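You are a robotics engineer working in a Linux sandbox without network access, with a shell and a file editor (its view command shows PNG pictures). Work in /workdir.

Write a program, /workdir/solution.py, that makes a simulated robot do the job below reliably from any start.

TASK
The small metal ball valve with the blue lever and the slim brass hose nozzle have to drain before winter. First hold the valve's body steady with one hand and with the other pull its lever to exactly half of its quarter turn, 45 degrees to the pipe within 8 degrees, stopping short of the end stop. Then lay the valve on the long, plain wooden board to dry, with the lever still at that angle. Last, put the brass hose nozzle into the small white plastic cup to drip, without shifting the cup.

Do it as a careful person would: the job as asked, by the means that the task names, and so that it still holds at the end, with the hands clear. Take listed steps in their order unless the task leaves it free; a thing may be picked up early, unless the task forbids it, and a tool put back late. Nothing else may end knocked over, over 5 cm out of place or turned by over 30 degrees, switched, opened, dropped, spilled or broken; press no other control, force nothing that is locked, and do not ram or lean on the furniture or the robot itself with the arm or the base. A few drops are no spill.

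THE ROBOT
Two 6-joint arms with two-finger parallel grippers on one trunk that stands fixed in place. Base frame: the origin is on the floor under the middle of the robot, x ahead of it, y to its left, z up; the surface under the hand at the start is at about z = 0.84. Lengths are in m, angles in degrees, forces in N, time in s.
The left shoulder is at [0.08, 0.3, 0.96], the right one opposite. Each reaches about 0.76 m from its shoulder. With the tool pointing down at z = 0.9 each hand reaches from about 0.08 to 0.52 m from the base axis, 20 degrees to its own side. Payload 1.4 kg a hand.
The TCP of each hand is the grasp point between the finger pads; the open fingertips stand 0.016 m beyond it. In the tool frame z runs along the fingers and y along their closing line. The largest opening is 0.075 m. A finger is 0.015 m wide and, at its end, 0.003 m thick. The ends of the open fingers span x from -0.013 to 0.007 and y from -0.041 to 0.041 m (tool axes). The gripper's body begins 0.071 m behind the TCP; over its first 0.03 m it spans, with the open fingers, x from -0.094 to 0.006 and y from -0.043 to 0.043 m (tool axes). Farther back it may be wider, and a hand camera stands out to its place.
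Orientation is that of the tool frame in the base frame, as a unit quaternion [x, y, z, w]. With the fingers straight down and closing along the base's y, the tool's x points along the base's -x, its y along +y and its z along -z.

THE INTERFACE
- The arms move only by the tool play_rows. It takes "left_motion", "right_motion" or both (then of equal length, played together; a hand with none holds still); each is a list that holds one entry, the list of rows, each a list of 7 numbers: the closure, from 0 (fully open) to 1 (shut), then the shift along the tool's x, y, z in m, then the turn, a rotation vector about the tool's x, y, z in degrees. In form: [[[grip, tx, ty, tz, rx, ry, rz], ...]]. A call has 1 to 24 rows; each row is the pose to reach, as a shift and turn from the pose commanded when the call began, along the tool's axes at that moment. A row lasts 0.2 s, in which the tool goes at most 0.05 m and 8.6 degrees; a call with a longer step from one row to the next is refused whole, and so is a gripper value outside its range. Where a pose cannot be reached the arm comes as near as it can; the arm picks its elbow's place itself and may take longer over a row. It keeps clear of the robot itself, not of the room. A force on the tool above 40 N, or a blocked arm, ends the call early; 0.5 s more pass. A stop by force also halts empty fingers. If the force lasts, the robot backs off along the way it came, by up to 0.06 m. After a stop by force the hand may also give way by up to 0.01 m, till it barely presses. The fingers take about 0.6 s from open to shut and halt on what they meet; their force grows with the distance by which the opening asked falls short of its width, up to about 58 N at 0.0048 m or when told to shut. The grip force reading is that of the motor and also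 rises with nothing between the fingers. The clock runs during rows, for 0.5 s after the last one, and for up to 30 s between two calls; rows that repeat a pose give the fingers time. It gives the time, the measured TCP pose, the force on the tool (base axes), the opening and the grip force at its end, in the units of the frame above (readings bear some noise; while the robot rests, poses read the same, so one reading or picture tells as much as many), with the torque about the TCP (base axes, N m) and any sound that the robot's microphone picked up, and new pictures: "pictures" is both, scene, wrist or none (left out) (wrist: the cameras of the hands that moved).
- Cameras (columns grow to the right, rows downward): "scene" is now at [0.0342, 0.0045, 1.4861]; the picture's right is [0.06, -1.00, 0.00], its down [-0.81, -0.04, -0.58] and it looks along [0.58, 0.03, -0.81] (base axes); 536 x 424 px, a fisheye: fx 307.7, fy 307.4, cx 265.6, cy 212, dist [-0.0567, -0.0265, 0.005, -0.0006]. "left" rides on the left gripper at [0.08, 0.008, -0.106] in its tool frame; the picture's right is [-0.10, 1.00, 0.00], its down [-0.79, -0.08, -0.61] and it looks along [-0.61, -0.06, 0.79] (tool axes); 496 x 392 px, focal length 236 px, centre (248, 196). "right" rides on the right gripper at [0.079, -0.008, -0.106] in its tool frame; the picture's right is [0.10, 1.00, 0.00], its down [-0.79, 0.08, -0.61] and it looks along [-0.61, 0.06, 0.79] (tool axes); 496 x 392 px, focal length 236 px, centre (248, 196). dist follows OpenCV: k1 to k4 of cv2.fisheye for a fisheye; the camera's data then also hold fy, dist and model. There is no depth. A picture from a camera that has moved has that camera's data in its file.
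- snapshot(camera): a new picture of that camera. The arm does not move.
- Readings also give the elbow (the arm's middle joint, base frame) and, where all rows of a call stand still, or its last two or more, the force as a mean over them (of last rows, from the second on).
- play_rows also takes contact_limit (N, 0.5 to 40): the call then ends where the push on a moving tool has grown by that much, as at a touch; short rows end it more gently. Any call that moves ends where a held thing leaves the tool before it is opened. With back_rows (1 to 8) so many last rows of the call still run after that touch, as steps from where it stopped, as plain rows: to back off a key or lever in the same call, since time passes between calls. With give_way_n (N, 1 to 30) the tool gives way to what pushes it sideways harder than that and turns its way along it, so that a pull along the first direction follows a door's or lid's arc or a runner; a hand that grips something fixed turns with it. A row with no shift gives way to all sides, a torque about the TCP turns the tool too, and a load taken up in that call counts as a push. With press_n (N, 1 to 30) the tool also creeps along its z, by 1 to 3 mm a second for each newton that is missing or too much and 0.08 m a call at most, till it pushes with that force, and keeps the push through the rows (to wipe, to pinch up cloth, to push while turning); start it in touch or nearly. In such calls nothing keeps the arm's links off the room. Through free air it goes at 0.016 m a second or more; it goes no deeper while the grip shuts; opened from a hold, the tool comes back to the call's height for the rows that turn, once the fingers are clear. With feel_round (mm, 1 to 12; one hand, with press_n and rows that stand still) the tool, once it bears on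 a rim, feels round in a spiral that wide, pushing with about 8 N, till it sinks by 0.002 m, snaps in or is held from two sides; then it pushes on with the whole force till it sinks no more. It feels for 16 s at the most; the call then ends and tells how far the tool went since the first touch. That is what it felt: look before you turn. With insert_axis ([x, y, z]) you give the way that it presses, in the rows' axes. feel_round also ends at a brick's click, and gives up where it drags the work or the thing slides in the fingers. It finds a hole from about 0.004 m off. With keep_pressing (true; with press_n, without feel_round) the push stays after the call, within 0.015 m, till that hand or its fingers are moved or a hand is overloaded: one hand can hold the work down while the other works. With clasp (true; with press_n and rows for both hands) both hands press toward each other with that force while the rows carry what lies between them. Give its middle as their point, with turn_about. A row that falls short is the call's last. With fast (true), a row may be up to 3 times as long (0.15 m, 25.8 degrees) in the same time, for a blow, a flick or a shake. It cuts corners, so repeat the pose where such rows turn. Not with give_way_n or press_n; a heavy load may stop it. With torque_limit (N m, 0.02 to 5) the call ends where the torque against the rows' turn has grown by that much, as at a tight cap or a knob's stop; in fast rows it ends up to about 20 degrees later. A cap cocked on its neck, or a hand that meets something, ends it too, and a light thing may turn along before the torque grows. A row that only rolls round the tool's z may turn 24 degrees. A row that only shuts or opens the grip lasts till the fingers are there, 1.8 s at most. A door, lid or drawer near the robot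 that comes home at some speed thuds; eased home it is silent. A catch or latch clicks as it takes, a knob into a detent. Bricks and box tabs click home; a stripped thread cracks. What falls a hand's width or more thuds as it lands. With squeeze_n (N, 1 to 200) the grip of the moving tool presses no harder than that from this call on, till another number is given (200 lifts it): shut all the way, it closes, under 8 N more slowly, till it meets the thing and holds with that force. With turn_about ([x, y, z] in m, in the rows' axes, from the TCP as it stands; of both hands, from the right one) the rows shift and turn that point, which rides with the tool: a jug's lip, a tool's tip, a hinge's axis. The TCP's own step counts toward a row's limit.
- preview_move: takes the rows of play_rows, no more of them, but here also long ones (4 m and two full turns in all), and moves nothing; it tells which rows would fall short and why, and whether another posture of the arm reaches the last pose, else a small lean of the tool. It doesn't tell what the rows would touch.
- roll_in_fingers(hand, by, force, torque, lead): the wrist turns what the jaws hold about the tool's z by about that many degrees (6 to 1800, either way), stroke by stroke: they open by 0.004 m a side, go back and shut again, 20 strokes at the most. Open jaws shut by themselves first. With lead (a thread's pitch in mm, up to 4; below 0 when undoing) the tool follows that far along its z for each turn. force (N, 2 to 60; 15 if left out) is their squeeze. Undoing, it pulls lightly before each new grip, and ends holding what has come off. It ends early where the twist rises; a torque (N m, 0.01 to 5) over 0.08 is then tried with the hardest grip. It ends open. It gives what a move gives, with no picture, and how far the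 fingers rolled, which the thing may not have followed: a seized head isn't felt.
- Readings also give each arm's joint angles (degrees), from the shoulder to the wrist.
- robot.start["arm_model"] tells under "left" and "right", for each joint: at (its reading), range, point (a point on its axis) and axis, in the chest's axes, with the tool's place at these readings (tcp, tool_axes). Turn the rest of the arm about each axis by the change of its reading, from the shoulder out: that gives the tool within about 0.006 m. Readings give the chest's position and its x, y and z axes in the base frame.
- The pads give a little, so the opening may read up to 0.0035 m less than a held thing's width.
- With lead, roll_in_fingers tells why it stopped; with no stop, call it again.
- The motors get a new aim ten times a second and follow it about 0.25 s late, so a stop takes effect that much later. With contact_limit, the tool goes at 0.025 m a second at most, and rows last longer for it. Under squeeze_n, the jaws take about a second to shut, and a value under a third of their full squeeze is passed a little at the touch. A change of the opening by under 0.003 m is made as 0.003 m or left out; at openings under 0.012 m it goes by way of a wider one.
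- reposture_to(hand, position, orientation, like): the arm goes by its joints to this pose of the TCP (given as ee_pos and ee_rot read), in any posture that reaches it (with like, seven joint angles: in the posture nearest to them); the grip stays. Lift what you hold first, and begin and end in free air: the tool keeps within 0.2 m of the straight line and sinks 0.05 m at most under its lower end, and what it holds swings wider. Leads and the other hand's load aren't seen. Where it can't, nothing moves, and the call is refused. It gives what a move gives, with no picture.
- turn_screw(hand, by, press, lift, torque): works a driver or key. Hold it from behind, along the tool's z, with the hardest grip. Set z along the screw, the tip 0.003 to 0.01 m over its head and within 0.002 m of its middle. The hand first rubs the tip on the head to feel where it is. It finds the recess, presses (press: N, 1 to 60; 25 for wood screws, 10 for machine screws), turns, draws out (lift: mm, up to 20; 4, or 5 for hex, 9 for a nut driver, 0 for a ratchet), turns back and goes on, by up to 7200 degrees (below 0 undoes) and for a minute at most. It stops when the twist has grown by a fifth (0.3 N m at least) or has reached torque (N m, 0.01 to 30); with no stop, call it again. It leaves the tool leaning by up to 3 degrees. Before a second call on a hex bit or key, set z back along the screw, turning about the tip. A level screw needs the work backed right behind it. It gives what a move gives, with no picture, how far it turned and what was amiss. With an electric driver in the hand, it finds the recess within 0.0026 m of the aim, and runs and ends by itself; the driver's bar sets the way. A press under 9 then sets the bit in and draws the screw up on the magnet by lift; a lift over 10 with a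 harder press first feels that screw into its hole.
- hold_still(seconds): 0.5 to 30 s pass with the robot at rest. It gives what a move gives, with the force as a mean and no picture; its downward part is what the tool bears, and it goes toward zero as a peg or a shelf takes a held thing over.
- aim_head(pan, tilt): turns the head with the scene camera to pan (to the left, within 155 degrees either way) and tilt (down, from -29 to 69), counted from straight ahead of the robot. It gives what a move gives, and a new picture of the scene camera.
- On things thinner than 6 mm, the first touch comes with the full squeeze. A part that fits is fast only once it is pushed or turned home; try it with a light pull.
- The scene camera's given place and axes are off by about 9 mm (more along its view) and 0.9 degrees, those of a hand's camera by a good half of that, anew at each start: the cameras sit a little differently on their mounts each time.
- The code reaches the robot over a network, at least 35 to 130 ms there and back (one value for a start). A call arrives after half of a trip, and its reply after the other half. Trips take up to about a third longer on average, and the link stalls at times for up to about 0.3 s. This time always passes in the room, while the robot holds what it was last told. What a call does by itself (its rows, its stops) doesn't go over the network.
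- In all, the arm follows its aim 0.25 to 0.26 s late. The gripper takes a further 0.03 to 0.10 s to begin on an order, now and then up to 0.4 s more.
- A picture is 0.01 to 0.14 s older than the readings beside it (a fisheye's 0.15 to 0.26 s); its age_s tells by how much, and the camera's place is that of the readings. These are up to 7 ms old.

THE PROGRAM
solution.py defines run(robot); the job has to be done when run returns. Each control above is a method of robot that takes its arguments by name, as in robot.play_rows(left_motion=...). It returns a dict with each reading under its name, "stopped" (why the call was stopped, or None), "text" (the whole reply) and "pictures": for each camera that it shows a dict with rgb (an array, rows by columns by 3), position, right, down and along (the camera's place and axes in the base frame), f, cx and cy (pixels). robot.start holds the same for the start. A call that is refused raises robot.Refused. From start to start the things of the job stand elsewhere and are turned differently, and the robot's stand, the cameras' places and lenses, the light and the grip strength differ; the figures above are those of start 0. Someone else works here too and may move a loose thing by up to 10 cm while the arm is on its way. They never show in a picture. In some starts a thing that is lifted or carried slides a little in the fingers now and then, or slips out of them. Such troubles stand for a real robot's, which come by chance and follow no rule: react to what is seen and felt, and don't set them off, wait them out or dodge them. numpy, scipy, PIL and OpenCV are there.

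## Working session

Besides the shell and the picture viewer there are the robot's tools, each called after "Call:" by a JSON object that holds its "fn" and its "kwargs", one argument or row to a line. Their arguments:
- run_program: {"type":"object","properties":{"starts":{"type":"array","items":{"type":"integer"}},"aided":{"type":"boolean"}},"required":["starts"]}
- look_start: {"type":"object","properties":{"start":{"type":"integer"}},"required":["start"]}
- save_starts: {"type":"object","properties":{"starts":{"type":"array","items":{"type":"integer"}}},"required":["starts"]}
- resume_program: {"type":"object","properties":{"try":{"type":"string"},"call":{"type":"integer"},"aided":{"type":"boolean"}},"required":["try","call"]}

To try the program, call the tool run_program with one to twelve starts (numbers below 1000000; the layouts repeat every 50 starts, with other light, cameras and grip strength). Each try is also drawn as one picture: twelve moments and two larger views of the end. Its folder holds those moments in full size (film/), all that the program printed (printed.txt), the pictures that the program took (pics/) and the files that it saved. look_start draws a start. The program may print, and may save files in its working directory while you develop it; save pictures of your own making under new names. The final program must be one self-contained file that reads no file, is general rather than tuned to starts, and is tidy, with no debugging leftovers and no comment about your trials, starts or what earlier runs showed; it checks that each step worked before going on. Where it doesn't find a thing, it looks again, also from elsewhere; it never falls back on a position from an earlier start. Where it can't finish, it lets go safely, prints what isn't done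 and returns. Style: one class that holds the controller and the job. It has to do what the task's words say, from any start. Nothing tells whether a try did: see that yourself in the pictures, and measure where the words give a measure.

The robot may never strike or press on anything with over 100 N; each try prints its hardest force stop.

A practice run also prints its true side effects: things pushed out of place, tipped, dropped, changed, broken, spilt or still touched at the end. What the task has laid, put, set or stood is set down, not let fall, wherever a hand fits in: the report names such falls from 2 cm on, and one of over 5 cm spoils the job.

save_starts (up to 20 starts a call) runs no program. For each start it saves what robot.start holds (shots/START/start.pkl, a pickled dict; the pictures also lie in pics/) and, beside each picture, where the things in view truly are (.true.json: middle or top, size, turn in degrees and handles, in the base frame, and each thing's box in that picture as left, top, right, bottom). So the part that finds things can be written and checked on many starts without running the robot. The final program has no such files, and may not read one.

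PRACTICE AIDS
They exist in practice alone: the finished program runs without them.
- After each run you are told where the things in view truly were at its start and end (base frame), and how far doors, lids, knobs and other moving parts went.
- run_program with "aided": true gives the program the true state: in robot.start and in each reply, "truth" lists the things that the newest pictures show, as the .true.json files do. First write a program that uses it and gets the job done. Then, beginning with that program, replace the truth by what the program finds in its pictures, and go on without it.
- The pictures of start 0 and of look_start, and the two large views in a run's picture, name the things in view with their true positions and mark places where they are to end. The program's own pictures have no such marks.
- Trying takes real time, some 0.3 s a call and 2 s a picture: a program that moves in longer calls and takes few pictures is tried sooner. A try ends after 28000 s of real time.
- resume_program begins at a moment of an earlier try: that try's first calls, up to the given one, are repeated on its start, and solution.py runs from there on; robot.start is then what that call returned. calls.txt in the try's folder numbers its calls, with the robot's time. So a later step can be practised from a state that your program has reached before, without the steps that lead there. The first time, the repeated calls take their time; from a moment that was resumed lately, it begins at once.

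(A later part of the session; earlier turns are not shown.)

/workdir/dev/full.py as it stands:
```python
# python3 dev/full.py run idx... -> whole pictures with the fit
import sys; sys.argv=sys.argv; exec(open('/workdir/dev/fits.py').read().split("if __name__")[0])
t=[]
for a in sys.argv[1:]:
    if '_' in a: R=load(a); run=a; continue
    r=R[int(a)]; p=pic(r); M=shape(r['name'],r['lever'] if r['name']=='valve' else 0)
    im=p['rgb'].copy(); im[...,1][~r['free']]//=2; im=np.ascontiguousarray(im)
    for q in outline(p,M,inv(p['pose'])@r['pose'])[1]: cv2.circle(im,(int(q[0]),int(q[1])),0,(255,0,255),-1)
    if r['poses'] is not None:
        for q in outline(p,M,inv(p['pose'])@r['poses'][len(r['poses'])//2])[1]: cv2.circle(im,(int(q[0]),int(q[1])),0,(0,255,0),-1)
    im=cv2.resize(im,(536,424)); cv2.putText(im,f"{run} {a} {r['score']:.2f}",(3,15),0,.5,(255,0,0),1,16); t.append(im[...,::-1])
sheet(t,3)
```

```bash
cd /workdir && awk '/> drain_nozzle/{f=1} f' runs/047_start551/log.txt | grep -v "^ *\. \|TRUE ball" | cut -c1-170 | head -130
```

```text
> drain_nozzle t=117 #69
  > nozzle_in_cup t=117 #69
    > survey cup t=117 #69
      fit19 cup 0.70 [606 85 840|0 0 0] d [16, 5, 0]
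      fit20 cup 0.72 [606 85 840|30 0 0] d [0, 0, 0]
    board[456 75 840|63 0 0] nozzle[703 38 840|0 0 0] cup[606 85 840|30 0 0] valve[458 75 860|65 0 0]
  = nozzle_in_cup False
  > survey nozzle cup t=123 #71
    fit21 nozzle 0.44 [704 38 840|0 0 0] d [34, 118, 0]
    fit22 cup 0.69 [606 85 840|0 0 0] d [16, 5, 0]
    fit23 cup 0.72 [606 85 840|36 0 0] d [0, 0, 0]
  board[456 75 840|63 0 0] nozzle[704 38 840|0 0 0] cup[606 85 840|36 0 0] valve[458 75 860|65 0 0]
  > pick nozzle t=125 #73
    choose_grasp <nozzle right c4.37 o75 D [0 0 63|-140 70 -180]>
    travel r [642 -13 958|-140 70 180] miss [3, -9, 7] clear 53 #74 F [-9, -3, 0]
    fit24 nozzle 0.55 [712 38 849|0 -2 1] d [7, -1, 9]
    = find [712 38 849|0 -2 1]
    head_error [-0.002, 0.016, 0.0] [710 38 840|0 0 0]
    choose_grasp <nozzle right c4.35 o75 D [0 0 63|-140 70 180]>
    > take <nozzle right c4.35 o75 D [0 0 63|-140 70 180]> [712 38 849|0 -2 1] t=131 #75
      travel r [673 7 942|-137 72 -177] miss [0, 2, 3] clear 29 #76 F [-5, -2, 0]
      fit25 nozzle 0.58 [710 38 850|0 -3 1] d [-2, 0, 1]
      head_error [-0.0, 0.016, 0.0] [708 38 840|0 0 0]
      settle r [689 22 920|-137 73 -177] miss [-1, 1, 2] clear 13 #78 F [-9, -4, 1]
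      fit26 nozzle 0.53 [709 39 850|0 -3 1] d [-1, 1, 0]
      head_error [0.001, 0.015, 0.0] [707 38 840|0 0 0]
      settle r [706 38 913|-137 73 -177] miss [2, 0, 1] clear 6 #80 F [-11, -6, 0]
      fit27 nozzle 0.52 [708 40 849|0 -2 0] d [0, 1, 0]
      head_error [0.001, 0.014, 0.0] [707 40 840|0 0 0]
      settle r [706 40 912|-137 72 -177] miss [1, 0, 1] clear 5 #82 F [3, 1, 1]
         TRUE hose nozzle ([0.708, 0.035, 0.883], -6.0, 1)
      grip r 0.019 6.6
         TRUE hose nozzle ([0.708, 0.035, 0.883], -6.0, 0)
      grip r 0.0179 56.6
         TRUE hose nozzle ([0.706, 0.034, 0.922], -5.0, 2)
      fit28 nozzle 0.42 [705 39 889|0 -1 0] d [1, 2, 7]
      hold [-1 -2 56|-142 70 178] 0.0179
  > stand_nozzle t=146 #86
       TRUE hose nozzle ([0.505, 0.044, 0.977], 1.0, 27)
    travel r [510 53 997|-131 42 179] miss [-2, 0, 1] clear 47 #87 F [4, 3, 2]
    fit29 cup 0.51 [625 18 857|37 11 7] d [23, -68, 7]
    = find_cup [653 19 883|0 0 0]
    fit30 nozzle 0.57 [492 34 947|7 20 -18] d [-1, -1, 0]
    hold [-1 -1 57|-143 69 177] 0.0177
       TRUE hose nozzle ([0.614, -0.022, 1.015], 1.0, 9)
    settle r [618 -24 1038|-155 65 157] miss [-1, 0, -2] clear 95 #90 F [-2, -1, -2]
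    fit31 cup 0.17 [659 34 896|0 -7 3] d [3, 13, 12]
       TRUE hose nozzle ([0.648, 0.012, 1.012], 2.0, 9)
       TRUE hose nozzle ([0.649, 0.013, 1.009], 2.0, 9)
    settle r [650 15 1031|-155 65 157] miss [0, 0, 1] clear 77 #93 F [-4, -1, -2]
    > confirm_cup t=158 #93
      fit32 cup 0.71 [609 86 840|0 0 0] d [19, 6, 0]
      fit33 cup 0.73 [609 86 840|36 0 0] d [0, 0, 0]
       TRUE hose nozzle ([0.65, 0.016, 0.966], 1.0, 11)
    settle r [652 17 985|-152 62 160] miss [1, 2, 3] clear 40 #95 F [-2, -2, 1]
    > lower [652 17 948|-152 62 160] t=160 #95
         TRUE hose nozzle ([0.649, 0.015, 0.945], 1.0, 12)
         TRUE hose nozzle ([0.649, 0.015, 0.93], 1.0, 12)
         TRUE hose nozzle ([0.649, 0.015, 0.923], 1.0, 12)
         TRUE hose nozzle ([0.648, 0.015, 0.917], 1.0, 12)
         TRUE hose nozzle ([0.649, 0.015, 0.915], 1.0, 12)
    = lower True
       TRUE hose nozzle ([0.624, 0.026, 0.883], -14.0, 0)
    grip r 0.0226 0.0
    grip r 0.0268 0.0
  > nozzle_in_cup t=171 #104
    > survey cup t=171 #104
      travel r [330 -360 1030|180 10 180] miss [3, 4, 2] clear 174 #105 F [5, 0, 3]
      fit34 cup 0.70 [610 86 840|0 0 0] d [20, 6, 0]
      fit35 cup 0.73 [609 86 840|54 0 0] d [0, 0, 0]
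    board[459 76 840|63 0 0] cup[610 86 840|54 0 0] valve[462 77 860|65 0 0] nozzle[641 20 883|6 11 3]
  = nozzle_in_cup False
  ! drain_nozzle: RuntimeError('the nozzle is not in the cup')
> recover t=178 #107
  grip r 0.0398 0.1
  travel r [330 -360 1030|180 10 180] miss [1, -1, 0] clear 172 #111 F [7, -2, 4]
> drain_nozzle t=186 #111
  > nozzle_in_cup t=186 #111
    > survey cup t=186 #111
      fit36 cup 0.70 [610 86 840|0 0 0] d [20, 6, 0]
      fit37 cup 0.73 [609 86 840|54 0 0] d [0, 0, 0]
    board[459 76 840|63 0 0] cup[609 86 840|54 0 0] valve[462 77 860|65 0 0] nozzle[641 20 883|6 11 3]
  = nozzle_in_cup False
  > survey nozzle cup t=187 #113
    fit38 nozzle 0.61 [623 30 840|0 0 0] d [33, 30, 0]
    fit39 cup 0.70 [609 86 840|0 0 0] d [20, 6, 0]
    fit40 cup 0.74 [609 86 840|48 0 0] d [0, 0, 0]
  board[459 76 840|63 0 0] cup[609 86 840|48 0 0] valve[462 77 860|65 0 0] nozzle[623 30 840|0 0 0]
  > pick nozzle t=189 #115
    choose_grasp <nozzle left c4.02 o75 D [0 0 63|120 50 180]>
    travel l [591 86 983|120 50 -180] miss [-2, 4, 2] clear 59 #116 F [-8, 2, -2]
    fit41 nozzle 0.42 [635 8 836|0 -1 0] d [11, -22, -4]
    fit42 nozzle 0.22 [634 11 839|0 -2 -1] d [9, -18, -1]
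    = find [635 8 836|0 -1 0]
    head_error [-0.01, 0.036, 0.0] [634 8 840|0 0 0]
    choose_grasp <nozzle left c4.79 o75 D [0 0 63|120 55 180]>
    > take <nozzle left c4.79 o75 D [0 0 63|120 55 180]> [635 8 836|0 -1 0] t=195 #117
      travel l [613 43 943|118 55 178] miss [2, -2, 8] clear 28 #118 F [-8, 4, 1]
      fit43 nozzle 0.30 [637 1 840|0 0 -3] d [3, -5, 4]
      ! drain_nozzle/pick/take: RuntimeError('the nozzle is not where it was')
> recover t=197 #119
  grip l 0.0749 0.1
  travel l [330 360 1030|180 10 180] miss [3, 3, 3] clear 176 #123 F [6, 0, 4]
> drain_nozzle t=206 #123
  > nozzle_in_cup t=206 #123
    > survey cup t=206 #123
      fit44 cup 0.71 [621 64 840|0 0 0] d [31, -16, 0]
      fit45 cup 0.74 [620 64 840|36 0 0] d [0, 0, 0]
    board[470 54 840|63 0 0] cup[620 64 840|36 0 0] valve[473 55 860|65 0 0] nozzle[634 8 840|0 0 0]
  = nozzle_in_cup False
  > survey nozzle cup t=208 #125
    fit46 nozzle 0.61 [634 8 840|0 0 0] d [-36, 8, 0]
    fit47 cup 0.71 [620 64 840|0 0 0] d [30, -16, 0]
    fit48 cup 0.73 [620 64 840|54 0 0] d [0, 0, 0]
  board[470 54 840|63 0 0] cup[620 64 840|54 0 0] valve[473 55 860|65 0 0] nozzle[634 8 840|0 0 0]
  > pick nozzle t=210 #127
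    choose_grasp <nozzle left c6.47 o75 D [0 0 63|120 55 180]>
    travel l [599 68 977|120 55 -180] miss [-2, 7, 4] clear 57 #128 F [-10, 3, -1]
    fit49 nozzle 0.45 [649 -19 825|0 0 1] d [15, -28, -15]
    fit50 nozzle 0.22 [656 -30 822|0 -1 -1] d [20, -37, -4]
    = find [649 -19 825|0 0 1]
    ! drain_nozzle/pick/relocate: RuntimeError('the nozzle is not where it was')
> recover t=215 #129
  grip l 0.0749 0.1
  travel l [330 360 1030|180 10 180] miss [0, 1, 4] clear 176 #133 F [2, 0, 0]
> drain_nozzle t=225 #133
  > nozzle_in_cup t=225 #133
    > survey cup t=225 #133
      fit51 cup 0.71 [620 64 840|0 0 0] d [30, -16, 0]
      fit52 cup 0.74 [620 64 840|36 0 0] d [0, 0, 0]
```

```bash
cd /workdir && python3 dev/full.py 047_start551 29 31 41 43 49 51; awk '/> drain_nozzle t=225/{f=1} f' runs/047_start551/log.txt | grep -v "^ *\. \|TRUE ball\|fit.. cup\|survey\|nozzle_in_cup" | cut -c1-150 | head -100
```

```text
> drain_nozzle t=225 #133
    board[470 54 840|63 0 0] cup[620 64 840|36 0 0] valve[473 55 860|65 0 0] nozzle[634 8 840|0 0 0]
    fit53 nozzle 0.61 [634 8 840|0 0 0] d [-36, 8, 0]
  board[470 54 840|63 0 0] cup[620 64 840|36 0 0] valve[473 55 860|65 0 0] nozzle[634 8 840|0 0 0]
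  > pick nozzle t=228 #137
    choose_grasp <nozzle left c6.47 o75 D [0 0 63|120 55 180]>
    travel l [599 68 977|120 55 -180] miss [0, 7, 1] clear 54 #138 F [-12, 3, -3]
    fit56 nozzle 0.46 [648 -20 825|0 0 1] d [14, -28, -15]
    fit57 nozzle 0.22 [654 -32 822|0 0 -1] d [20, -39, -4]
    = find [648 -20 825|0 0 1]
    head_error [-0.024, 0.064, 0.0] [648 -20 840|0 0 0]
    choose_grasp <nozzle right c9.43 o40 D [0 0 63|-110 65 -180]>
    travel l [330 360 1030|180 10 180] miss [7, -1, -4] clear 169 #140 F [7, 0, 4]
    travel r [622 -93 964|-110 65 -180] miss [-1, -5, 7] clear 69 #141 F [-6, 0, 0]
    fit58 nozzle 0.54 [627 26 844|0 -2 2] d [-23, 46, 4]
    fit59 nozzle 0.54 [627 26 844|0 -2 2] d [-23, 45, 4]
    = find [627 26 844|0 -2 2]
    head_error [-0.001, 0.019, 0.0] [626 25 840|0 0 0]
    choose_grasp <nozzle left c5.84 o75 D [0 0 63|120 50 -180]>
    travel r [330 -360 1030|180 10 180] miss [8, 2, -8] clear 164 #143 F [4, 0, 2]
    travel l [593 82 983|120 50 180] miss [-1, 7, 4] clear 62 #144 F [2, -1, 2]
    fit60 nozzle 0.40 [627 22 846|0 0 0] d [1, -3, 6]
    fit61 nozzle 0.20 [639 0 838|0 0 -2] d [13, -24, -2]
    = find [627 22 846|0 0 0]
    head_error [-0.002, 0.021, 0.0] [627 22 840|0 0 0]
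    choose_grasp <nozzle left c6.26 o75 D [0 0 63|120 55 180]>
    > take <nozzle left c6.26 o75 D [0 0 63|120 55 180]> [627 22 846|0 0 0] t=253 #145
      travel l [607 58 952|120 55 -180] miss [2, -1, 5] clear 33 #146 F [-4, 1, 1]
      fit62 nozzle 0.29 [631 16 841|0 0 1] d [4, -7, -5]
      ! drain_nozzle/pick/take: RuntimeError('the nozzle is not where it was')
> recover t=255 #147
  grip l 0.0749 0.1
  travel l [330 360 1030|180 10 180] miss [5, 4, 5] clear 177 #151 F [6, 1, 3]
> drain_nozzle t=264 #151
    board[463 69 840|63 0 0] cup[613 78 840|54 0 0] valve[465 69 860|65 0 0] nozzle[627 22 840|0 0 0]
    fit65 nozzle 0.62 [627 22 840|0 0 0] d [37, 22, 0]
  board[463 69 840|63 0 0] cup[613 78 840|36 0 0] valve[465 69 860|65 0 0] nozzle[627 22 840|0 0 0]
  > pick nozzle t=268 #155
    choose_grasp <nozzle left c7.36 o75 D [0 0 63|120 50 180]>
    travel l [595 79 983|120 50 -180] miss [-3, 5, 3] clear 61 #156 F [-12, 4, -3]
    fit68 nozzle 0.39 [632 17 840|0 -2 1] d [3, -6, 0]
    fit69 nozzle 0.21 [650 -19 822|0 -2 0] d [21, -42, -4]
    = find [632 17 840|0 -2 1]
    head_error [-0.006, 0.027, 0.0] [630 16 840|0 0 0]
    choose_grasp <nozzle left c7.29 o75 D [0 0 63|120 50 180]>
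    > take <nozzle left c7.29 o75 D [0 0 63|120 50 180]> [632 17 840|0 -2 1] t=273 #157
      travel l [610 49 950|118 50 177] miss [0, -1, 3] clear 29 #158 F [-12, 3, -2]
      fit70 nozzle 0.33 [643 -8 831|0 -1 0] d [12, -24, -8]
      ! drain_nozzle/pick/take/relocate: RuntimeError('the nozzle is not where it was')
> recover t=276 #159
  grip l 0.0749 0.1
  travel l [330 360 1030|180 10 180] miss [4, 2, 4] clear 176 #163 F [3, 0, 3]
> drain_nozzle t=285 #163
    board[466 63 840|63 0 0] cup[616 72 840|54 0 0] valve[469 63 860|65 0 0] nozzle[630 16 840|0 0 0]
    fit73 nozzle 0.61 [630 16 840|0 0 0] d [-40, 176, 0]
  board[466 63 840|63 0 0] cup[616 73 840|54 0 0] valve[469 63 860|65 0 0] nozzle[630 16 840|0 0 0]
  > pick nozzle t=288 #167
    choose_grasp <nozzle right c8.19 o40 D [0 0 63|-100 70 -180]>
    travel r [616 -62 958|-100 70 -180] miss [-1, -7, 3] clear 60 #168 F [-8, -1, -1]
    fit76 nozzle 0.58 [627 29 844|0 -2 1] d [-5, 11, 4]
    = find [627 29 844|0 -2 1]
    head_error [-0.001, 0.016, 0.0] [625 28 840|0 0 0]
    choose_grasp <nozzle left c7.62 o75 D [0 0 63|100 65 180]>
    travel r [330 -360 1030|180 10 180] miss [7, 0, -5] clear 167 #170 F [5, 0, 2]
    travel l [612 104 964|100 65 180] miss [0, 6, 6] clear 47 #171 F [-9, 1, -1]
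    fit77 nozzle 0.30 [629 1 840|0 0 1] d [4, -27, 0]
    fit78 nozzle 0.15 [623 -7 855|0 0 0] d [-2, -35, 1]
    ! drain_nozzle/pick/find: RuntimeError('the nozzle is not where it was')
> recover t=304 #172
  grip l 0.0749 0.1
  travel l [330 360 1030|180 10 180] miss [5, 3, 3] clear 176 #176 F [5, 0, 3]
> drain_nozzle t=315 #176
    board[461 75 840|63 0 0] cup[611 84 840|54 0 0] valve[464 75 860|65 0 0] nozzle[625 28 840|0 0 0]
    fit81 nozzle 0.37 [626 28 840|0 0 0] d [-44, 28, 0]
    fit82 nozzle 0.14 [466 111 876|60 82 179] d [15, -6, 0]
    > inspect nozzle [625 28 840|0 0 0] t=318 #180
      travel r [565 20 982|-51 -33 -152] miss [2, -5, 2] clear 50 #182 F [2, 1, 0]
      fit85 nozzle 0.46 [623 31 852|0 -2 1] d [-5, 2, -2]
      travel r [330 -360 1030|180 10 180] miss [5, -1, -1] clear 171 #185 F [4, 0, 2]
    = inspect True
  board[461 75 840|63 0 0] cup[611 84 840|54 0 0] valve[464 75 860|65 0 0] nozzle[626 28 840|0 0 0]
  > pick nozzle t=337 #185
    choose_grasp <nozzle left c7.96 o40 D [0 0 63|150 45 -180]>
    travel l [574 58 989|150 45 180] miss [-5, 4, 1] clear 64 #186 F [-8, 4, -3]
    fit86 nozzle 0.48 [634 22 834|0 0 3] d [8, -8, -6]
    fit87 nozzle 0.39 [635 21 833|0 1 3] d [10, -9, 7]
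    = find [634 22 834|0 0 3]
    head_error [-0.009, 0.024, 0.0] [634 20 840|0 0 0]
    choose_grasp <nozzle left c9.33 o52 D [0 0 63|150 50 180]>
    > take <nozzle left c9.33 o52 D [0 0 63|150 50 180]> [634 22 834|0 0 3] t=341 #187
      travel l [601 36 945|147 48 177] miss [2, -1, 2] clear 21 #188 F [3, -2, 1]
      fit88 nozzle 0.49 [631 26 839|0 1 4] d [-3, 3, 5]
      head_error [-0.006, 0.021, 0.0] [631 23 840|0 0 0]
      settle l [615 30 919|147 47 175] miss [3, -2, 1] clear -4 #192 F [5, -3, 2]
      fit89 nozzle 0.50 [627 28 843|0 0 3] d [-4, 3, 4]
      head_error [-0.002, 0.018, 0.0] [627 26 840|0 0 0]
         TRUE mixing cup ([0.615, 0.08, 0.873], -29.0, 1)
         TRUE mixing cup ([0.618, 0.079, 0.874], -29.0, 1)
         TRUE mixing cup ([0.618, 0.078, 0.873], -29.0, 0)
      settle l [627 24 906|147 48 176] miss [6, 2, 14] clear 2 #197 F [6, -1, 9]
```

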